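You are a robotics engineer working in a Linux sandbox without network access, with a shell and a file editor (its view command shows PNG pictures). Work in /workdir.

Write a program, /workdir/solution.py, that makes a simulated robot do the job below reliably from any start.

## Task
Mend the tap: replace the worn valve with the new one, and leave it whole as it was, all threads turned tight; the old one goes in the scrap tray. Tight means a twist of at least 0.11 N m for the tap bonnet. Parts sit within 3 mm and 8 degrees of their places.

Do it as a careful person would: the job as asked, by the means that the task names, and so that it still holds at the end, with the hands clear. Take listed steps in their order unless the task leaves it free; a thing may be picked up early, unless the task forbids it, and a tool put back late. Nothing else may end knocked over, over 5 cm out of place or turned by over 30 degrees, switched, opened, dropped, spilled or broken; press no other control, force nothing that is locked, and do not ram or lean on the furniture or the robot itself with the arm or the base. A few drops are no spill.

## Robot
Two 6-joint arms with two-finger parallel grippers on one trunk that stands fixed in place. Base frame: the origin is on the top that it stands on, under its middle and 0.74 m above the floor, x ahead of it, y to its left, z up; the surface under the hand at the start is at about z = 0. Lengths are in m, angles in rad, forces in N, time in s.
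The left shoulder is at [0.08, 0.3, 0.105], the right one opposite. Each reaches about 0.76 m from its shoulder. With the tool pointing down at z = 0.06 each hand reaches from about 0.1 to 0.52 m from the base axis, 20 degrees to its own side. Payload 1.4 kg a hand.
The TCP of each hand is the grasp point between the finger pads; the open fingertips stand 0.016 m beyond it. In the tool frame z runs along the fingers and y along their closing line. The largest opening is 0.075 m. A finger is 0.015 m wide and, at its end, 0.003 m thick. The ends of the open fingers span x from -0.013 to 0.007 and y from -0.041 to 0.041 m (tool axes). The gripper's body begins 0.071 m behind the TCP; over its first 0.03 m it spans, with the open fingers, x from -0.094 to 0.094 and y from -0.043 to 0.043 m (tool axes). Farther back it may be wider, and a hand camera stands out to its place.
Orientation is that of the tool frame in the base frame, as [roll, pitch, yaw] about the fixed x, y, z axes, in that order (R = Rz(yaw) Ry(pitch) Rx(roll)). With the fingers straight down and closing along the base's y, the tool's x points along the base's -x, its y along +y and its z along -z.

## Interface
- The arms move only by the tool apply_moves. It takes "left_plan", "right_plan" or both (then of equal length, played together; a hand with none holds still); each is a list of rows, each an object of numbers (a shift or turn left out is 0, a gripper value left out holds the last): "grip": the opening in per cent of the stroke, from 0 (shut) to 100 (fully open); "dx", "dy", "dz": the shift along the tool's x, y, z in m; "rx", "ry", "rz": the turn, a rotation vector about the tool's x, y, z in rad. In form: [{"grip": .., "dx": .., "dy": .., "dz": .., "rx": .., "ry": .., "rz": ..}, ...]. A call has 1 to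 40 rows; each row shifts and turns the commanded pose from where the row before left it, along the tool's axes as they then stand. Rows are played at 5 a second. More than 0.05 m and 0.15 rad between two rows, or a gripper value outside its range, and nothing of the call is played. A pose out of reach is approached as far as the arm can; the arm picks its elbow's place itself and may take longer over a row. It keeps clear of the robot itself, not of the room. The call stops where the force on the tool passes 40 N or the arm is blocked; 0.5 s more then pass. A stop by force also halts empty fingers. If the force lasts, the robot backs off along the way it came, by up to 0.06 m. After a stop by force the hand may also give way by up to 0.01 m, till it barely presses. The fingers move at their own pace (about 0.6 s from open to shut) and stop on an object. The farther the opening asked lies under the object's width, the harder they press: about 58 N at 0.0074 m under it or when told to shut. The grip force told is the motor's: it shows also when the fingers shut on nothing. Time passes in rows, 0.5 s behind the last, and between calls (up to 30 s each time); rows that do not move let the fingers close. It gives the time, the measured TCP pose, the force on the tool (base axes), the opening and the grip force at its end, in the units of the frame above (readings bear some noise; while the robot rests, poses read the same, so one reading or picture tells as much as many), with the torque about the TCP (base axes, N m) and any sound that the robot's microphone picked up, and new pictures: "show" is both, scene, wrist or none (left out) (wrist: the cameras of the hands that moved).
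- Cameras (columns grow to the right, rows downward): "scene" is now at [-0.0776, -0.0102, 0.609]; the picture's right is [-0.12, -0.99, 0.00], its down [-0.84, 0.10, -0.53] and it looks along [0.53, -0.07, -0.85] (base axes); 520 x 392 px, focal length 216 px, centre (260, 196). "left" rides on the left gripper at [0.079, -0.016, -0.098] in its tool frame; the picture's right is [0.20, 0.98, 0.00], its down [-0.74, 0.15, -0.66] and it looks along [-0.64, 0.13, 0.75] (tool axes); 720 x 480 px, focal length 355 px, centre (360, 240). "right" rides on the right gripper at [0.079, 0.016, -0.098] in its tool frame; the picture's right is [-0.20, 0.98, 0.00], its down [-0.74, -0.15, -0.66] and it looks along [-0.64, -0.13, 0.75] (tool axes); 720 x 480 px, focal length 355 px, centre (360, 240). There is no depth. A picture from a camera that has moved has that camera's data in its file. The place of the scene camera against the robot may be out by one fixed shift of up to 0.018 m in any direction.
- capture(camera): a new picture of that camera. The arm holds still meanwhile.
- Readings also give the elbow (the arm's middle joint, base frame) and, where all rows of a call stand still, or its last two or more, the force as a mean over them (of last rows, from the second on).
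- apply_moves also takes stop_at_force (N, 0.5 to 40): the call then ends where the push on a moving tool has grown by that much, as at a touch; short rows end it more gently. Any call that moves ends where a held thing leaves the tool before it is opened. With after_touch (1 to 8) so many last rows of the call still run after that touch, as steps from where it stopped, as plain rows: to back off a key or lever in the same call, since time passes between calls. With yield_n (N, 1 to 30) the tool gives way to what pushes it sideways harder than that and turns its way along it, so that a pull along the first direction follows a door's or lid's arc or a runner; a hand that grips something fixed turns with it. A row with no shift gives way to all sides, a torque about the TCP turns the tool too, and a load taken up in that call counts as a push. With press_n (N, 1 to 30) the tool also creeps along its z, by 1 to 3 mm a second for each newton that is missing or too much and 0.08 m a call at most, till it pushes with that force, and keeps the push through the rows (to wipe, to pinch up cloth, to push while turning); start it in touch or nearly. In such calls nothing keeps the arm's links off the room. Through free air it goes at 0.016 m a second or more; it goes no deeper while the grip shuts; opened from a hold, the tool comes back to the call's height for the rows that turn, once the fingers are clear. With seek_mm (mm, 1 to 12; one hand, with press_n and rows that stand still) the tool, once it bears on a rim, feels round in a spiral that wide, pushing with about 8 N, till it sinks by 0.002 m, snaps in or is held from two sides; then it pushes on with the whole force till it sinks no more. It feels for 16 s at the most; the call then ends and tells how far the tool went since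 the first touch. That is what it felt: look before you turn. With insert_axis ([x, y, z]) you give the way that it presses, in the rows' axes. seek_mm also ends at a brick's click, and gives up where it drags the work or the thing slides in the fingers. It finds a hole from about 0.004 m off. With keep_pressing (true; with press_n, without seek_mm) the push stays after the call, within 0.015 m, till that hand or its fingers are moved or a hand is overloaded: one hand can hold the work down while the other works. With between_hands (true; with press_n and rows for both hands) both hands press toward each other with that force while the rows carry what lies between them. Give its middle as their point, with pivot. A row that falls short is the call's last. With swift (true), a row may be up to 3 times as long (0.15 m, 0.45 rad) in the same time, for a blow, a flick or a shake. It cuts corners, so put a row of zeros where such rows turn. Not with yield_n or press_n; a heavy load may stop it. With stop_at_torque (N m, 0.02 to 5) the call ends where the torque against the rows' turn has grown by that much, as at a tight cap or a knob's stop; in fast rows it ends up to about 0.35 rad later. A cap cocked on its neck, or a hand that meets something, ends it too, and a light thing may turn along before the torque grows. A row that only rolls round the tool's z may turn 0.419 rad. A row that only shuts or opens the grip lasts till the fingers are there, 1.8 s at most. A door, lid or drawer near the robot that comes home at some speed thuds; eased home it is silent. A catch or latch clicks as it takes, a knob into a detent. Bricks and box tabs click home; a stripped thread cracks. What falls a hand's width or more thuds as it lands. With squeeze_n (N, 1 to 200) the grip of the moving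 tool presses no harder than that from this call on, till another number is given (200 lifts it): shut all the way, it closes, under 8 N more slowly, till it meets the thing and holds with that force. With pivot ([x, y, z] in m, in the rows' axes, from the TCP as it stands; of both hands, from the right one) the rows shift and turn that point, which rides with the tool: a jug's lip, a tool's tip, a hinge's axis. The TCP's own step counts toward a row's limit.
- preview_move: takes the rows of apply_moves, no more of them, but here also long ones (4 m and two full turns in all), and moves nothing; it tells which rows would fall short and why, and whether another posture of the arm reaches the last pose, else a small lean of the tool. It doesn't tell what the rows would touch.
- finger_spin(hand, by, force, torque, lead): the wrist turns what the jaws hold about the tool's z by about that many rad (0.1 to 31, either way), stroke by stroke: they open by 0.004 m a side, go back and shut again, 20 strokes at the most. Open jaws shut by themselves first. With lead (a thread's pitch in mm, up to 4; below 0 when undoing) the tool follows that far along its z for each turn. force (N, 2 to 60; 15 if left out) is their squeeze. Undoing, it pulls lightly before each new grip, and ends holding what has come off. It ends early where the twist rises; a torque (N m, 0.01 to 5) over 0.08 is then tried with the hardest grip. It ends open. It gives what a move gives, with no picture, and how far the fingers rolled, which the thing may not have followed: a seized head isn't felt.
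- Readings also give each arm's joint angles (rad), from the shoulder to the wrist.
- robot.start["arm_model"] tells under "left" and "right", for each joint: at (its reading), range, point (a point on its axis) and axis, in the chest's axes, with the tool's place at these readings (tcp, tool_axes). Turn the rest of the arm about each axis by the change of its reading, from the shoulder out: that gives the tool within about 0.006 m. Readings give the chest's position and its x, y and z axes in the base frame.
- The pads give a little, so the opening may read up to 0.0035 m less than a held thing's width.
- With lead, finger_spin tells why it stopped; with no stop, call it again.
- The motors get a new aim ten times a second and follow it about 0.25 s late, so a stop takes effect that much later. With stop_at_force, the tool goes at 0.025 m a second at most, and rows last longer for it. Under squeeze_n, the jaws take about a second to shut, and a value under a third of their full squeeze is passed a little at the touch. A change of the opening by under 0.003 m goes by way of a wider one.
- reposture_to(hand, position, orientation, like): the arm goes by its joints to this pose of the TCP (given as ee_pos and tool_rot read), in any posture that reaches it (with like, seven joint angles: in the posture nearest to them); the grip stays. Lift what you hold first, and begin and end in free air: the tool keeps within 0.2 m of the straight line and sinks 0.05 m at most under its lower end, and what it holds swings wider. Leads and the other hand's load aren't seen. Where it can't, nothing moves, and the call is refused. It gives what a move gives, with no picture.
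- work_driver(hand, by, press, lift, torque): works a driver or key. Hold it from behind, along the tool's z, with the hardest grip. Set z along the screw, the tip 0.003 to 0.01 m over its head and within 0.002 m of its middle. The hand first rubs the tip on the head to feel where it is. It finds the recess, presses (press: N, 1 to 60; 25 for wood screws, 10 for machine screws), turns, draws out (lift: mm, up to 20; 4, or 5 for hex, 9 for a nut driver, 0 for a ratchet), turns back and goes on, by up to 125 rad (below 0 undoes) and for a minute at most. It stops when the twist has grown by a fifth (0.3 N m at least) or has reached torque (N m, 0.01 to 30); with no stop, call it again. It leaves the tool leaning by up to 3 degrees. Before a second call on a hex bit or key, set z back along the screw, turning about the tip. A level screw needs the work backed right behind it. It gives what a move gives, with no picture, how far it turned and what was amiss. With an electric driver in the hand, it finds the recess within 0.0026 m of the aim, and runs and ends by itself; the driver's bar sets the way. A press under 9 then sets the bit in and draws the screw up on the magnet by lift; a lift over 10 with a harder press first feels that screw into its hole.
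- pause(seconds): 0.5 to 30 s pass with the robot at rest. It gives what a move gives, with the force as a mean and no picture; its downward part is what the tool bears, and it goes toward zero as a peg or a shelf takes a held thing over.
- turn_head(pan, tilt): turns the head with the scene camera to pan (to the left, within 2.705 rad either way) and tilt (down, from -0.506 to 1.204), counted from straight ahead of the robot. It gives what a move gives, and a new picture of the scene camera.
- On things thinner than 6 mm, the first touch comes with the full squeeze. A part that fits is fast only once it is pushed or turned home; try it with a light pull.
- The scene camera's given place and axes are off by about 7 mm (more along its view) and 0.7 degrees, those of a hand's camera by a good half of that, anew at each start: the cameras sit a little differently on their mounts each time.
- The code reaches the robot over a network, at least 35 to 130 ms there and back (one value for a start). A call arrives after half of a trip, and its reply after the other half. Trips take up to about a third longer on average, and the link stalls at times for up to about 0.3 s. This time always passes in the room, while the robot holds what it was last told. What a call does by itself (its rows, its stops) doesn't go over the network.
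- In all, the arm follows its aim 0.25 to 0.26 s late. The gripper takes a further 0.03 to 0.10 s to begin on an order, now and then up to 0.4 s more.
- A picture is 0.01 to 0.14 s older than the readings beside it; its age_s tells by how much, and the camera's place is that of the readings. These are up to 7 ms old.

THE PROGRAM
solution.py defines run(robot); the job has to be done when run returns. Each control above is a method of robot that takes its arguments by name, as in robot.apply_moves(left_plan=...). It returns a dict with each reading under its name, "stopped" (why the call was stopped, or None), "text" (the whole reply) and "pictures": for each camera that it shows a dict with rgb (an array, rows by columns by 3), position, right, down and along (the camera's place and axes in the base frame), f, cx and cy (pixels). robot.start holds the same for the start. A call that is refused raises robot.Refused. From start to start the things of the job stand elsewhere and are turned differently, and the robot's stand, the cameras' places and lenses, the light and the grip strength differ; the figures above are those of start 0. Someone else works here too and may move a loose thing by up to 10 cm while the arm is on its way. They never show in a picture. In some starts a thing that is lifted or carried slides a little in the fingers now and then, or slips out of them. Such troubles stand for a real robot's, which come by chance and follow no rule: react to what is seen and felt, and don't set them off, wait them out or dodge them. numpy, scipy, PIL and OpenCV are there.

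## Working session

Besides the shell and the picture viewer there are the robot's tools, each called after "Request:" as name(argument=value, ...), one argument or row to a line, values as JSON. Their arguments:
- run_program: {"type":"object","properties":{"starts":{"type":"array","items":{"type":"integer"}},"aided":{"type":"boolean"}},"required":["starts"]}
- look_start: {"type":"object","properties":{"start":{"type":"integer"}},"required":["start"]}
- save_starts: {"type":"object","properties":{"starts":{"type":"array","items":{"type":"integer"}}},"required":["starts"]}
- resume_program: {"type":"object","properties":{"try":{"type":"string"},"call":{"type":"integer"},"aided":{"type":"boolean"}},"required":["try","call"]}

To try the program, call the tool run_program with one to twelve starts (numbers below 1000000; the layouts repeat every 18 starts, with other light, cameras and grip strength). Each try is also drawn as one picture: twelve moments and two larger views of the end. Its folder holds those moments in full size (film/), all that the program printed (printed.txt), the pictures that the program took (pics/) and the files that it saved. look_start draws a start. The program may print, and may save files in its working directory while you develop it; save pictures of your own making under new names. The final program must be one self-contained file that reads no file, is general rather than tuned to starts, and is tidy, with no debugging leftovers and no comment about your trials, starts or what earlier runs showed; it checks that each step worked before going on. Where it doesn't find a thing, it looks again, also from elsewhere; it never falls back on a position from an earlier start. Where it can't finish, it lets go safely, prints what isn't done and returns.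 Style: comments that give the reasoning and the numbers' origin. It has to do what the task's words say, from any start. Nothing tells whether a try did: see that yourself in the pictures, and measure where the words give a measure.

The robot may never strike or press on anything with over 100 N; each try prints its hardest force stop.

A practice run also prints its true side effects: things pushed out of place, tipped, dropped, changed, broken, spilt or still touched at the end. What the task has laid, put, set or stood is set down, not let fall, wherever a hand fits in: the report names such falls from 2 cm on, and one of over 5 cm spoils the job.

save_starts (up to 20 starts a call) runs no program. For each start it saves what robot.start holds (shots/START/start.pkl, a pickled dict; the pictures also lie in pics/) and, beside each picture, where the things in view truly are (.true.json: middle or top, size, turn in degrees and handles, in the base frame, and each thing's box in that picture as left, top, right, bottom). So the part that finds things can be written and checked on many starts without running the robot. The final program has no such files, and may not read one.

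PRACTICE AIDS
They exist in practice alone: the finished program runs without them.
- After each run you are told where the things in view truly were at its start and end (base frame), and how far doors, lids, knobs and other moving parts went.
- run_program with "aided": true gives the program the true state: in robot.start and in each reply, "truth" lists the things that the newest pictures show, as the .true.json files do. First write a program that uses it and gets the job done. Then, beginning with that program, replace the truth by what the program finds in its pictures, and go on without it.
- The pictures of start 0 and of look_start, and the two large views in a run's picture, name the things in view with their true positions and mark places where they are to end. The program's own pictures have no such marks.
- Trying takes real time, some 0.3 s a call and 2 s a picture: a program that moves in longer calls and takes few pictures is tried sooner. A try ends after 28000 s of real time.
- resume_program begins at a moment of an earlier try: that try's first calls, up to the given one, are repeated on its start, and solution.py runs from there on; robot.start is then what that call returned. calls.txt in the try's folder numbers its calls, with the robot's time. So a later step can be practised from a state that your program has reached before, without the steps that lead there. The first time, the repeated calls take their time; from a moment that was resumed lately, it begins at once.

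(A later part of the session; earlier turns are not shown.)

View /tmp/a.png

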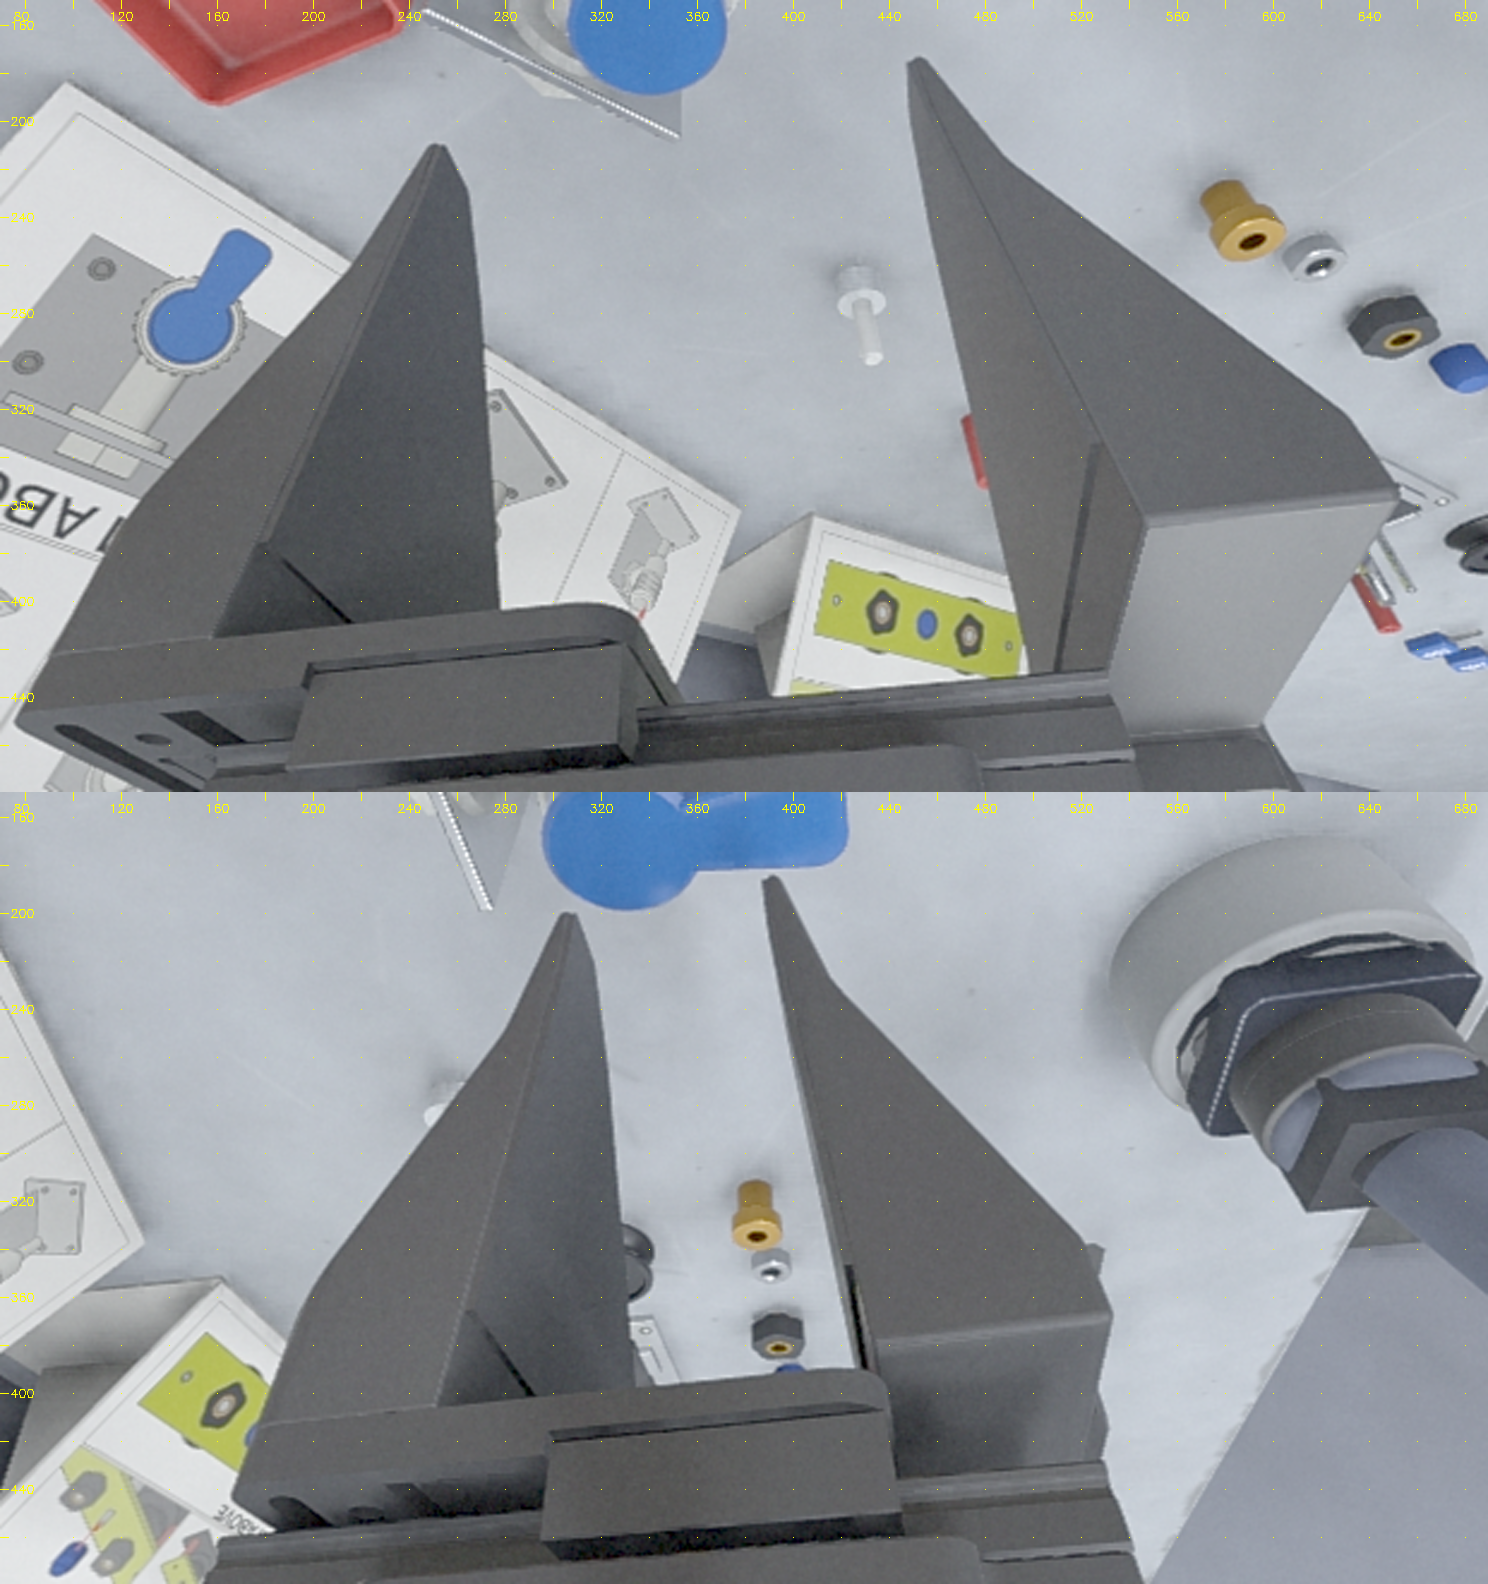

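```bash
cd /workdir; ls; ls dev runs
```

```text
dev
pics
runs
shots
solution.py
start0
dev:
V.pkl
am0.py
ba.py
e1.py
e2.py
e3.py
e4.py
e5.py
geo.py
kfit.py
kin.py
lib0.py
lib1.py
mont.py
vz.py

runs:
002_start0
003_start0
004_start0
005_start0
006_start0
007_start0
008_start0
008_start1
008_start11
008_start2
008_start3
008_start4
```

```bash
cd /workdir/dev; cat kin.py lib1.py; cat vz.py geo.py
```

```text
import numpy as np, pickle
from scipy.spatial.transform import Rotation as Rot
np.set_printoptions(precision=4, suppress=True, linewidth=200)
R0 = np.array([[-1.,0,0],[0,1,0],[0,0,-1]])
def Rz(a): return Rot.from_euler('z',a).as_matrix()
def Ry(a): return Rot.from_euler('y',a).as_matrix()
def Rx(a): return Rot.from_euler('x',a).as_matrix()
class Kin:
    def __init__(s,start,side='right'):
        m=start['arm_model'][side]; s.idx=[0,1,3,4,5,6]
        c=np.array(start['chest position'])
        s.at=np.array(m['at'])[s.idx]; s.rng=np.array(m['range'])[s.idx]
        s.pt=np.array(m['point'])[s.idx]+c; s.ax=np.array(m['axis'])[s.idx]
        s.ax/=np.linalg.norm(s.ax,axis=1)[:,None]
        s.tcp=np.array(m['tcp'])+c; s.R=Rot.from_matrix(np.array(m['tool_axes']).T).as_matrix()
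    def fk(s,q,full=False):
        R=np.eye(3);t=np.zeros(3);P=[];A=[]
        for i in range(6):
            P.append(R@s.pt[i]+t);A.append(R@s.ax[i])
            Ri=Rot.from_rotvec(s.ax[i]*(q[i]-s.at[i])).as_matrix()
            t=t+R@(s.pt[i]-Ri@s.pt[i]);R=R@Ri
        p=R@s.tcp+t
        if full: return p,R@s.R,np.array(P),np.array(A)
        return p,R@s.R
    def ik(s,p,R,q0=None):
        q=(s.at if q0 is None else q0).copy()
        for it in range(60):
            pp,RR,P,A=s.fk(q,True)
            e=np.r_[p-pp,0.3*Rot.from_matrix(R@RR.T).as_rotvec()]
            if np.linalg.norm(e)<1e-6: break
            J=np.vstack([np.cross(A,pp-P).T,0.3*A.T])
            dq=np.linalg.solve(J.T@J+1e-5*np.eye(6),J.T@e)
            q+=dq*min(1,0.4/np.abs(dq).max())
        return q,np.linalg.norm(e)
    def margin(s,q): return np.minimum(q-s.rng[:,0],s.rng[:,1]-q)
def pose_at(p,yaw=None,tilt=0.,side='right'):
    b=np.array([0.06,-0.3 if side=='right' else 0.3]); d=np.array(p[:2])-b; az=np.arctan2(d[1],d[0])
    if yaw is None: yaw=az
    return np.array(p,float), Rz(az)@Ry(-tilt)@Rz(yaw-az)@R0
class Arm:
    def __init__(s, robot, side='right'):
        s.r=robot; s.side=side; s.last=robot.start; s.k=Kin(robot.start if 'arm_model' in robot.start else AM0,side)
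        s.cp,s.cR=s.pose(); s.log=[]
    def pose(s):
        return np.array(s.last[s.side+'_ee_pos']), Rot.from_euler('xyz',s.last[s.side+'_tool_rot']).as_matrix()
    def q(s): return np.array(s.last[s.side+'_joint angles'])[s.k.idx]
    def note(s,o,tag=''):
        s.last=o
        p,R=s.pose()
        extra=[l for l in o['text'].split('\n') if not l.startswith(('time_s','left_','right_','chest','head','right joints','left joints'))]
        print(f"[{tag}] t={o['time_s']} p={p} c-p={np.round((s.cp-p)*1000,1)} re={np.round(np.degrees(Rot.from_matrix(s.cR@R.T).as_rotvec()),1)} F={o[s.side+'_ft_force']} T={o[s.side+'_ft_torque']} w={o[s.side+'_width']} gf={o[s.side+'_grasp_force']} stop={o['stopped']} {extra}")
        s.log.append((tag,s.cp.copy(),s.cR.copy(),o))
        return o
    def rows(s,p,R,step=0.03,ang=0.12,n=None):
        rv=Rot.from_matrix(s.cR.T@R).as_rotvec()
        if n is None: n=int(max(1,np.ceil(np.linalg.norm(p-s.cp)/step),np.ceil(np.linalg.norm(rv)/ang)))
        out=[]
        d=(p-s.cp)/n
        for i in range(n):
            Ri=s.cR@Rot.from_rotvec(rv*i/n).as_matrix()
            t=Ri.T@d
            out.append(dict(dx=t[0],dy=t[1],dz=t[2],rx=rv[0]/n,ry=rv[1]/n,rz=rv[2]/n))
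        out=[{k:float(v) for k,v in r.items()} for r in out]
        return out
    def go(s,p,R=None,grip=None,tag='',step=0.03,ang=0.12,n=None,hold=0,**kw):
        p=np.array(p,float); R=s.cR if R is None else R
        q,e=s.k.ik(p,R,s.q())
        if e>1e-3 or s.k.margin(q).min()<0:
            print('UNREACH',tag,p,q); return
        rows=s.rows(p,R,step,ang,n)+[{'dx':0.} for _ in range(hold)]
        if grip is not None: rows[0]['grip']=grip
        o=s.r.apply_moves(**{s.side+'_plan':rows},**kw)
        s.cp,s.cR=p,R
        if 'out of reach' in o['text'] or o['stopped']:
            s.last=o; s.cp,s.cR=s.pose()
        return s.note(o,tag)
    def save(s,name='log.pkl'):
        pickle.dump(s.log,open(name,'wb'))
import numpy as np, json, cv2, pickle
from scipy.spatial.transform import Rotation as Rot
np.set_printoptions(precision=4, suppress=True, linewidth=200)
def load(path):
    j=json.load(open(path[:-4]+'.json')); j['rgb']=cv2.imread(path)[:,:,::-1].copy(); return j
def camRt(j):
    return Rot.from_matrix(np.array([j['right'],j['down'],j['along']]).T).as_matrix(), np.array(j['position'],float)
def proj(R,t,X,f=355.1,cx=360,cy=240):
    Y=(np.asarray(X)-t)@R
    return np.stack([f*Y[...,0]/Y[...,2]+cx,f*Y[...,1]/Y[...,2]+cy],-1)
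def zoom(rgb,box,s,gain=1.0,grid=10):
    x0,y0,x1,y1=box
    im=cv2.resize(np.clip(rgb[y0:y1,x0:x1]*gain,0,255).astype(np.uint8),None,fx=s,fy=s,interpolation=cv2.INTER_CUBIC)
    if grid:
        for x in range(-(-x0//grid)*grid,x1,grid):
            u=int((x-x0+.5)*s); cv2.line(im,(u,0),(u,8),(255,255,0),1)
            if x%(2*grid)==0: cv2.putText(im,str(x),(u-12,20),0,0.4,(255,255,0),1)
            for y in range(-(-y0//grid)*grid,y1,grid): im[int((y-y0+.5)*s),u]=(255,255,0)
        for y in range(-(-y0//grid)*grid,y1,grid):
            v=int((y-y0+.5)*s); cv2.line(im,(0,v),(8,v),(255,255,0),1)
            if y%(2*grid)==0: cv2.putText(im,str(y),(10,v+4),0,0.4,(255,255,0),1)
    return im
def dots(im,box,s,uv,col=(255,0,0),r=1):
    for u,v in np.reshape(uv,(-1,2)):
        if np.isfinite(u) and abs(u)<1e4 and abs(v)<1e4: cv2.circle(im,(int(round((u-box[0]+.5)*s*16-8)),int(round((v-box[1]+.5)*s*16-8))),int(r*16),col,-1,cv2.LINE_AA,4)
def tile(ims,cols,out):
    h=max(i.shape[0] for i in ims);w=max(i.shape[1] for i in ims)
    M=np.zeros((h*((len(ims)+cols-1)//cols),w*cols,3),np.uint8)
    for i,im in enumerate(ims): M[(i//cols)*h:(i//cols)*h+im.shape[0],(i%cols)*w:(i%cols)*w+im.shape[1]]=im
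    cv2.imwrite(out,M[:,:,::-1])
def circ(c,r,n=48):
    a=np.linspace(0,2*np.pi,n,endpoint=False); return np.array(c)+r*np.stack([np.cos(a),np.sin(a),0*a],1)
import numpy as np, cv2
from scipy.spatial import ConvexHull
from scipy.spatial.transform import Rotation as Rot
from scipy.ndimage import map_coordinates
F,CX,CY=355.1,359.5,239.5
def rv(v): return Rot.from_rotvec(v).as_matrix()
def project(R,t,X):
    Y=(X-t)@R
    return np.stack([F*Y[...,0]/Y[...,2]+CX,F*Y[...,1]/Y[...,2]+CY],-1)
ANG=np.linspace(0,2*np.pi,20,endpoint=False)
def planes(V):
    E=ConvexHull(V).equations
    return E[np.unique(np.round(E,5),axis=0,return_index=True)[1]]
def hidden(X,C,hulls,eps=3e-4):
    out=np.zeros(len(X),bool); D=C-X
    for E in hulls:
        a=X@E[:,:3].T+E[:,3]+eps; b=D@E[:,:3].T
        with np.errstate(divide='ignore',invalid='ignore'): s=-a/b
        lo=np.where(b<0,s,0).max(1).clip(0); hi=np.where(b>0,s,1).min(1)
        out|=lo<hi
    return out
def seg(a,b,n):
    a,b=np.array(a,float),np.array(b,float); s=(np.arange(n)+.5)/n
    return a+(b-a)*s[:,None], np.tile((b-a)/np.linalg.norm(b-a),(n,1))
def ring(r,z,n,O=np.zeros(3),A=np.eye(3)):
    a=np.linspace(0,2*np.pi,n,endpoint=False)
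    return np.stack([r*np.cos(a),r*np.sin(a),z+0*a],1)@A.T+O, np.stack([-np.sin(a),np.cos(a),0*a],1)@A.T
def sides(r,z0,z1,n,C,O=np.zeros(3),A=np.eye(3)):
    c=(C-O)@A; d=np.hypot(c[0],c[1]); b=np.arctan2(c[1],c[0]); h=np.arccos(min(r/d,1))
    P=[seg([r*np.cos(b+s*h),r*np.sin(b+s*h),z0],[r*np.cos(b+s*h),r*np.sin(b+s*h),z1],n) for s in (1,-1)]
    return np.vstack([p[0] for p in P])@A.T+O, np.vstack([p[1] for p in P])@A.T
def cyl(r,z0,z1,O=np.zeros(3),A=np.eye(3),r1=None):
    return planes(np.vstack([ring(r,z0,20,O,A)[0],ring(r if r1 is None else r1,z1,20,O,A)[0]]))
def box(x0,x1,y0,y1,z0,z1):
    return planes(np.array([[x,y,z] for x in (x0,x1) for y in (y0,y1) for z in (z0,z1)]))
def normals(R,t,X,T):
    u=project(R,t,X); d=project(R,t,X+1e-4*T)-u; d/=np.linalg.norm(d,axis=1)[:,None]
    return u,np.stack([-d[:,1],d[:,0]],1)
def prep(rgb):
    return np.log(cv2.GaussianBlur(rgb.astype(np.float32),(0,0),0.6)+20)
def profiles(img,u,n,reach,step=0.5,along=(-2,-1,0,1,2)):
    s=np.arange(-reach-1,reach+1+1e-6,step); al=np.array(along,float)
    t=np.stack([n[:,1],-n[:,0]],1)
    P=(u[:,None,None]+s[None,:,None,None]*n[:,None,None]+al[None,None,:,None]*t[:,None,None]).astype(np.float32)
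    V=cv2.remap(img,P[...,0].reshape(len(u),-1),P[...,1].reshape(len(u),-1),cv2.INTER_LINEAR,borderMode=cv2.BORDER_REPLICATE)
    return s,V.reshape(len(u),len(s),len(al),-1).mean(2)
def strength(img,u,n,reach):
    s,V=profiles(img,u,n,reach)
    G=np.linalg.norm(V[:,2:]-V[:,:-2],axis=2)/np.sqrt(V.shape[2])
    return s[1:-1],G
def peaks(s,G,sig):
    ok=np.zeros_like(G,bool); ok[:,1:-1]=(G[:,1:-1]>=G[:,:-2])&(G[:,1:-1]>G[:,2:])
    S=np.where(ok,G/(G+0.05)*np.exp(-0.5*(s/sig)**2),0); k=S.argmax(1).clip(1,len(s)-2); i=np.arange(len(G))
    a,b,c=G[i,k-1],G[i,k],G[i,k+1]
    off=s[k]+0.5*np.clip(0.5*(a-c)/np.minimum(a-2*b+c,-1e-9),-.5,.5)
    return off,np.where(S.max(1)>0,b**2/(b**2+0.03**2),0)
```

```bash
cd /workdir/dev; cat ba.py kfit.py e5.py; cat mont.py
```

```text
import sys; sys.path.insert(0,'/workdir/dev')
import glob, json, pickle
from vz import load, camRt, zoom, dots, tile
from geo import *
from scipy.ndimage import gaussian_filter1d
np.set_printoptions(precision=3, suppress=True, linewidth=200)
P0=dict(px0=-10,px1=62,py=44,pz=3,sx0=-2,sx1=35,sy=36,sr=3.8,sz=4,wx0=45,wx1=48,wy=34,wz=88,fr=16,fx=41,az=70,pr=9,
 br=16,bz0=60,nr=17.3,nz0=84,nz1=107,hr=14.5,hz0=111,hz1=126.5,tr=13.3,tz=128,ax0=-14,ay0=7,ax1=-35,ay1=10,ax2=-39.5,az1=127.3,az0=121,
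 ro=13.3,ri=11.3,rz=97,or_=10.5,oz=124,ot=9.5,otz=125,kr=15,kz=110,spr=6.5,spz=38)
AX=np.array([[0,0,1.],[1,0,0],[0,1,0]])
def model(p,C,state):
    p={k:v*1e-3 for k,v in p.items()}; globals().update({'_':0}); g=type('G',(),p)
    E=[]
    def add(name,kind,xt): E.append((name,kind,xt[0],xt[1]))
    c=[(g.px0,-g.py),(g.px0,g.py),(g.px1,g.py),(g.px1,-g.py)]
    for i in range(4): add('plate%d'%i,1,seg([*c[i],g.pz],[*c[(i+1)%4],g.pz],24))
    for x in (g.sx0,g.sx1):
        for y in (-g.sy,g.sy): add('screw',0,ring(g.sr,g.sz,10,np.array([x,y,0])))
    add('wallf',1,seg([g.wx0,-g.wy,g.wz],[g.wx0,g.wy,g.wz],24))
    add('wallb',1,seg([g.wx1,-g.wy,g.wz],[g.wx1,g.wy,g.wz],24))
    for y in (-g.wy,g.wy): add('walls',1,seg([g.wx0,y,0.006],[g.wx0,y,g.wz],16))
    O=np.array([0,0,g.az])
    add('flange',0,ring(g.fr,g.wx0-.0005,30,O,AX)); add('flange2',0,ring(g.fr,g.fx,30,O,AX))
    add('pipe',0,sides(g.pr,0.016,g.fx,8,C,O,AX))
    add('body',0,ring(g.br,g.bz0,40)); add('bodys',0,sides(g.br,g.bz0,0.083,6,C))
    add('spout',0,ring(g.spr,g.spz,16))
    H=[box(g.wx0,g.wx1,-g.wy,g.wy,0,g.wz),cyl(g.fr,g.fx,g.wx0,O,AX),cyl(g.pr,0,g.wx0,O,AX),cyl(g.br,g.bz0,0.084),cyl(g.spr,g.spz,g.bz0),cyl(0.0155,g.wx1,g.wx1+0.008,O,AX)]
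    if state in('lever','bonnet'):
        H+=[cyl(g.nr+.0008,g.nz0,g.nz1),cyl(g.nr,g.nz1,g.kz,r1=g.kr)]
        add('nut',0,ring(g.nr,g.nz1,40))
    if state=='bonnet':
        H+=[cyl(g.or_,g.kz,g.oz)]
        add('boss',0,ring(g.or_,g.oz,30));add('bosst',0,ring(g.ot,g.otz,30))
    if state=='open':
        H+=[cyl(g.ro,0.084,g.rz)]
        add('rimo',0,ring(g.ro,g.rz,40));add('rimi',0,ring(g.ri,g.rz,40))
    if state=='lever':
        H+=[cyl(g.hr,g.hz0,g.hz1),planes(np.array([[x,s*y,z] for x,y in ((g.ax0,g.ay0),(g.ax1,g.ay1),(g.ax2,g.ay1-.003)) for s in (1,-1) for z in (g.az0,g.az1)]))]
        add('hub0',0,ring(g.hr,g.hz0,48)); add('hubs',0,sides(g.hr,g.hz0,g.hz1,6,C))
        X,T=ring(g.hr,g.hz1,48); add('hub1',2,(X,T))
        for s in (1,-1):
            add('arm1',3,seg([g.ax0,s*g.ay0,g.az1],[g.ax1,s*g.ay1,g.az1],8))
            add('arm0',3,seg([g.ax0,s*g.ay0,g.az0],[g.ax1,s*g.ay1,g.az0],8))
        add('arme1',3,seg([g.ax2,-.005,g.az1],[g.ax2,.005,g.az1],5));add('arme0',3,seg([g.ax2,-.005,g.az0],[g.ax2,.005,g.az0],5))
    return E,H
def cat(E): return np.vstack([e[2] for e in E]),np.vstack([e[3] for e in E]),np.concatenate([[e[1]]*len(e[2]) for e in E]),np.concatenate([[e[0]]*len(e[2]) for e in E])
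def fingermask(rgb):
    g=cv2.GaussianBlur(rgb.max(2),(0,0),1.5); m=(g<0.42*np.median(g[:200])).astype(np.uint8)
    m=cv2.morphologyEx(m,cv2.MORPH_OPEN,np.ones((3,3)))
    n,l=cv2.connectedComponents(m); keep=np.unique(l[400:]); m=np.isin(l,keep[keep>0]).astype(np.uint8)
    return cv2.dilate(m,np.ones((9,9)))>0
def measure(v,p,sig):
    R,t=v['R'],v['t']; E,H=model(p,t,v['state']); X,T,K,N=cat(E)
    u,n=normals(R,t,X,T)
    ok=~hidden(X,t,H)&(u[:,0]>4)&(u[:,0]<715)&(u[:,1]>4)&(u[:,1]<400)
    ok[ok]&=~v['mask'][u[ok,1].astype(int),u[ok,0].astype(int)]
    if v['state']=='lever':  # silhouette-only edges of the lever
        Hl=H[-2:]
        def inside(uu):
            d=np.c_[(uu[:,0]-CX)/F,(uu[:,1]-CY)/F,np.ones(len(uu))]@R.T
            return hidden(t+d*0.5,t,Hl,0)
        sil=inside(u+2*n)^inside(u-2*n)
        ok&=(K<2)|sil
    i=np.flatnonzero(ok); s,G=strength(v['img'],u[i],n[i],int(2.5*sig+2))
    G[K[i]==1]=np.sqrt(gaussian_filter1d(G[K[i]==1]**2,2.0,axis=1))
    off,w=peaks(s,G,sig)
    return i,u[i]+off[:,None]*n[i],n[i],w,X[i],N[i]
def jac(R,t,X,n):
    u=project(R,t,X); J=[]
    for k in range(3):
        d=np.zeros(3);d[k]=1e-5; J.append(((project(R,t+d,X)-u)*n).sum(1)/1e-5)
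    for k in range(3):
        d=np.zeros(3);d[k]=1e-5; Q=rv(d); c=np.array([0,0,.12]); J.append(((project(Q@R,c+Q@(t-c),X)-u)*n).sum(1)/1e-5)
    return u,np.array(J).T
def upd(v,d):
    Q=rv(d[3:]);c=np.array([0,0,.12]); v['R']=Q@v['R']; v['t']=c+Q@(v['t']-c)+d[:3]
def fit(v,p,sigs):
    for sig in sigs:
        i,m,n,w,X,N=measure(v,p,sig)
        for _ in range(3):
            u,J=jac(v['R'],v['t'],X,n); r=((m-u)*n).sum(1); W=w/(1+(r/(0.5*sig))**2)
            upd(v,np.linalg.solve(J.T@(W[:,None]*J)+np.diag([1e4]*3+[1e3]*3),J.T@(W*r)))
    v['q']=(w*(np.abs(r)<0.7)).sum()/len(r)
def coarse(v,p):
    R,t=v['R'],v['t']; E,H=model(p,t,v['state']); X,T,K,N=cat(E)
    ok=~hidden(X,t,H); X,T=X[ok],T[ok]
    gx=cv2.Sobel(v['img'],cv2.CV_32F,1,0)/8; gy=cv2.Sobel(v['img'],cv2.CV_32F,0,1)/8
    maps=[]
    for a in np.arange(8)*np.pi/8:
        g=np.linalg.norm(gx*np.cos(a)+gy*np.sin(a),axis=2); h=np.linalg.norm(-gx*np.sin(a)+gy*np.cos(a),axis=2)
        g=(g/(g+h+0.04))**2; g[v['mask']]=0.03; maps.append(np.pad(cv2.GaussianBlur(g,(0,0),1.3),80,constant_values=0.03))
    best=(-1,)
    for a in np.radians([-4,-2,0,2,4]):
     for b in np.radians([-4,-2,0,2,4]):
      for dz in (-.006,0,.006):
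        w=dict(R=R,t=t); upd(w,np.array([0,0,dz,a,b,0])); u,n=normals(w['R'],w['t'],X,T)
        k=np.round(np.arctan2(n[:,1],n[:,0])/(np.pi/8)).astype(int)%8; S=np.zeros((81,81),np.float32)
        for (x,y),kk in zip(np.round(u[::2]).astype(int)+80,k[::2]):
            if 40<=x<839 and 40<=y<599: S+=maps[kk][y-40:y+41,x-40:x+41]
        if S.max()>best[0]: best=(S.max(),w,np.array(np.unravel_index(S.argmax(),S.shape))[::-1]-40)
    _,w,d=best; Q=rv(w['R']@np.array([d[1],-d[0],0])/F); v['R']=Q@w['R']; v['t']=w['t']
def view(f,c,state):
    j=load(f); R,t=camRt(j); t=t-[c[0],c[1],0]
    return dict(f=f,R=R,t=t,R0=R.copy(),t0=t.copy(),img=prep(j['rgb']),mask=fingermask(j['rgb']),state=state,c=c)
def bundle(V,p,free,sig):
    A=np.zeros((len(free),)*2);b=np.zeros(len(free));back=[];res={}
    for v in V:
        i,m,n,w,X,N=measure(v,p,sig); u,J=jac(v['R'],v['t'],X,n); r=((m-u)*n).sum(1); W=w/(1+(r/0.6)**2)
        Jp=np.array([((project(v['R'],v['t'],cat(model({**p,k:p[k]+.02},v['t'],v['state'],)[0])[0][i])-u)*n).sum(1)/.02 for k in free]).T
        Hi=np.linalg.inv(J.T@(W[:,None]*J)+np.diag([1e4]*3+[1e3]*3)); B=J.T@(W[:,None]*Jp); g=J.T@(W*r)
        A+=Jp.T@(W[:,None]*Jp)-B.T@Hi@B; b+=Jp.T@(W*r)-B.T@Hi@g; back.append((Hi,B,g))
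        for k in set(N): res.setdefault(k,[]).append(np.c_[r[N==k],w[N==k]])
    d=np.linalg.solve(A+0.3*np.eye(len(free)),b)
    for k,x in zip(free,d): p[k]+=x
    for v,(Hi,B,g) in zip(V,back): upd(v,Hi@(g-B@d))
    return {k:np.vstack(x) for k,x in res.items()}
def draw(v,p,box=(240,0,500,260),s=2):
    im=zoom(load(v['f'])['rgb'],box,s,1.2,0); i,m,n,w,X,N=measure(v,p,1.5)
    dots(im,box,s,project(v['R'],v['t'],X),r=1); return im
import sys; sys.path.insert(0,'/workdir/dev')
from kin import *
import json
from scipy.optimize import least_squares
np.set_printoptions(precision=2, suppress=True, linewidth=200)
p,V=pickle.load(open('/tmp/V.pkl','rb'))
def rv(v): return Rot.from_rotvec(v).as_matrix()
def data(s):
    log=pickle.load(open(f'/workdir/runs/008_start{s}/log.pkl','rb')); st=log[-1][3]; k=Kin(st); D=[]; prev=np.array(st['right_joint angles'])[k.idx]; dirn=np.zeros(6)
    for tag,cp,cR,o in log[:-1]:
        q=np.array(o['right_joint angles'])[k.idx]; dq=q-prev; prev=q; dirn=np.clip(dirn+dq/0.003,-1,1)
        if 'right' not in o['pictures']: continue
        pic=o['pictures']['right']
        m=[v for v in V if v['s']==s and np.abs(v['t0']+[*v['c'][:2],0]-pic['position']).max()<6e-5]
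        if not m: continue
        v=m[0]; pe=np.array(o['right_ee_pos']); Re=Rot.from_euler('xyz',o['right_tool_rot']).as_matrix()
        qc,_=k.ik(cp,cR,q)
        D.append(dict(tag=tag,q=q,qc=qc,dirn=dirn.copy(),v=v,Rn=v['R0'],tn=v['t0']+[*v['c'][:2],0],pe=pe,Re=Re,R=v['R'],t=v['t']+[*v['c'][:2],0]))
    return k,D
def predict(k,d,dq,ct,cr):
    p0,R0_=k.fk(d['q']); p1,R1=k.fk(d['q']+dq); Q=R1@R0_.T
    t=p1+Q@(d['tn']-p0+R0_@ct); R=Q@d['Rn']@rv(cr); return R,t
def err(d,R,t):
    c=np.array([*d['v']['c'][:2],0.12])
    return np.r_[(R@d['R'].T@(c-d['t'])+t-c)*1000,np.degrees(Rot.from_matrix(R@d['R'].T).as_rotvec())]
if __name__=='__main__':
  for s in [0,1,2,3,4,11]:
    k,D=data(s)
    def f(x,raw=False):
        E=np.array([err(d,*predict(k,d,x[:6],x[6:9],x[9:12])) for d in D])
        if raw: return E
        return np.r_[(E/[.3,.3,.5,.2,.2,.2]).ravel(),x[:6]/.05,x[6:9]/.005,x[9:12]/.007]
    r=least_squares(f,np.zeros(12),x_scale=0.01,loss='soft_l1'); E=f(r.x,True)
    print(s,'dq',np.degrees(r.x[:6]),'ct',r.x[6:9]*1000,'cr',np.degrees(r.x[9:]),'rms',E.std(0),'raw',np.sqrt((f(np.zeros(12),True)**2).mean(0)))
    if s in(3,):
        for d,e in zip(D,E): print('   ',d['tag'],e,d['dirn'])
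def run(robot):
    a=Arm(robot)
    P=pose_at
    T={t['name']:t for t in robot.start['truth']}
    x,y=T['tap bonnet']['centre'][:2]
    az=np.arctan2(y+0.3,x-0.06)
    p0=a.cp.copy()
    a.go(*P([p0[0]-0.03,p0[1],0.175],0,0.2),tag='up')
    a.go(*P([x+0.02,y-0.02,0.22],az,0.35),tag='high',show='both',hold=1)
    a.go(*P([x,y,0.165],az,0.0),tag='tap',show='wrist',hold=1)
    for d,g in [(0.8,80),(1.6,60),(0.8,40),(0,20),(-0.8,0),(-1.6,30),(-0.8,50),(0,100)]:
        a.go(*P([x,y,0.165],az+d,0.0),tag='roll',show='wrist',hold=2,grip=g)
    u=np.array([np.cos(az),np.sin(az),0]);v=np.array([-u[1],u[0],0]);c=np.array([x,y,0.165])
    for d in [0.03*u,-0.02*u,0*u,0.04*v,0*u,-0.04*v,0*u]:
        a.go(*P(c+d,az,0.0),tag='shift',show='wrist',hold=1)
    a.go(*P(c+[0,0,0.03],az,0.3),tag='tilt',show='wrist',hold=1)
    a.go(*P(c+[0,0,0.08]+0.05*u,az,0.5),tag='tilt',show='wrist',hold=1)
    a.go(*P([0.24,-0.02,0.2],-0.5,0.25),tag='far',show='wrist',hold=1)
    a.go(*P([0.24,-0.02,0.12],-0.9,0.0),tag='far',show='wrist',hold=1)
    a.log.append(('start',None,None,robot.start))
    a.save()
import sys
from PIL import Image, ImageDraw
def mont(files,out,cols=2,scale=1.0,crop=None):
    ims=[]
    for f in files:
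        im=Image.open(f).convert('RGB')
        if crop: im=im.crop(crop)
        im=im.resize((int(im.width*scale),int(im.height*scale)),Image.BICUBIC)
        ImageDraw.Draw(im).text((3,3),'/'.join(f.split('/')[-3::2]),fill=(255,0,0)); ims.append(im)
    w=max(i.width for i in ims);h=max(i.height for i in ims)
    M=Image.new('RGB',(w*cols,h*((len(ims)+cols-1)//cols)))
    for i,im in enumerate(ims): M.paste(im,((i%cols)*w,(i//cols)*h))
    M.save(out)
if __name__=='__main__':
    out=sys.argv[1];cols=int(sys.argv[2]);scale=float(sys.argv[3]);crop=None if sys.argv[4]=='-' else tuple(map(int,sys.argv[4].split(',')))
    mont(sys.argv[5:],out,cols,scale,crop)
```

```bash
cd /workdir; ls runs/008_start4 runs/008_start4/pics runs/007_start0/pics | head -150; cat runs/007_start0/calls.txt | tail -60
```

```text
runs/007_start0/pics:
078_right.json
078_right.png
080_right.json
080_right.png
083_right.json
083_right.png
085_right.json
085_right.png
086_right.json
086_right.png
089_right.json
089_right.png
090_right.json
090_right.png
091_right.json
091_right.png
093_right.json
093_right.png
094_right.json
094_right.png
095_right.json
095_right.png
098_right.json
098_right.png
099_right.json
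099_right.png
100_right.json
100_right.png
101_right.json
101_right.png
104_right.json
104_right.png
105_right.json
105_right.png
106_right.json
106_right.png
107_right.json
107_right.png
109_right.json
109_right.png
110_right.json
110_right.png
111_right.json
111_right.png
112_right.json
112_right.png
113_right.json
113_right.png
115_right.json
115_right.png
116_right.json
116_right.png
116_scene.json
116_scene.png

runs/008_start4:
calls.txt
film
film.png
log.pkl
pics
printed.txt
solution.py

runs/008_start4/pics:
000_left.json
000_left.png
000_right.json
000_right.png
000_scene.json
000_scene.png
002_right.json
002_right.png
002_scene.json
002_scene.png
003_right.json
003_right.png
004_right.json
004_right.png
005_right.json
005_right.png
007_right.json
007_right.png
008_right.json
008_right.png
009_right.json
009_right.png
011_right.json
011_right.png
012_right.json
012_right.png
013_right.json
013_right.png
015_right.json
015_right.png
016_right.json
016_right.png
017_right.json
017_right.png
018_right.json
018_right.png
019_right.json
019_right.png
021_right.json
021_right.png
022_right.json
022_right.png
023_right.json
023_right.png
024_right.json
024_right.png
026_right.json
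026_right.png
027_right.json
027_right.png
32 35.7 s apply_moves
33 37.5 s apply_moves
34 39.2 s apply_moves
35 41.2 s apply_moves
36 43.5 s apply_moves
37 44.7 s apply_moves
38 46.6 s apply_moves
39 49.0 s apply_moves
40 50.0 s apply_moves
41 52.6 s apply_moves
42 54.4 s apply_moves
43 56.8 s apply_moves
44 57.8 s apply_moves
45 60.3 s apply_moves
46 61.5 s apply_moves
47 63.9 s apply_moves
48 65.0 s apply_moves
49 67.4 s apply_moves
50 68.6 s apply_moves
51 71.0 s apply_moves
52 72.1 s apply_moves
53 74.5 s apply_moves
54 76.2 s apply_moves
55 78.7 s apply_moves
56 79.7 s apply_moves
57 82.2 s apply_moves
58 83.4 s apply_moves
59 85.9 s apply_moves
60 87.1 s apply_moves
61 88.4 s apply_moves
62 92.2 s apply_moves
63 93.7 s apply_moves
64 95.1 s apply_moves
65 97.2 s apply_moves
66 98.7 s apply_moves
67 99.7 s apply_moves
68 100.9 s apply_moves
69 102.3 s apply_moves
70 103.4 s apply_moves
71 105.6 s apply_moves
72 107.6 s apply_moves
73 109.1 s apply_moves
74 110.3 s apply_moves
75 111.8 s apply_moves
76 113.2 s apply_moves
77 115.3 s apply_moves
78 116.3 s apply_moves
79 117.2 s apply_moves
80 118.6 s apply_moves
81 120.1 s apply_moves
82 121.5 s apply_moves
83 123.7 s apply_moves
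84 125.2 s apply_moves
85 126.7 s apply_moves
86 128.1 s apply_moves
87 129.9 s apply_moves
88 131.0 s apply_moves
89 132.4 s apply_moves
90 133.9 s apply_moves
91 135.0 s apply_moves
```

View /workdir/start0/pics/000_scene.png

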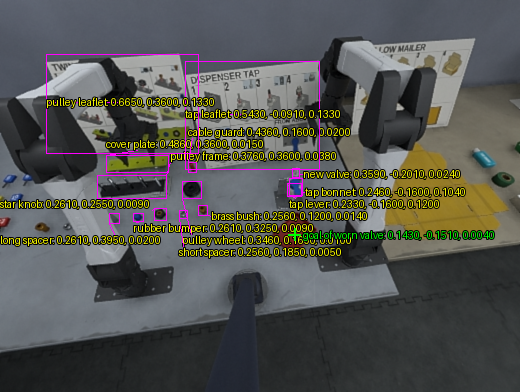

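```bash
cd /workdir; python3 dev/mont.py /tmp/a.png 3 0.75 - runs/007_start0/pics/{078,085,089,091,094,098,101,105,109}_right.png && echo ok
```

```text
ok
```

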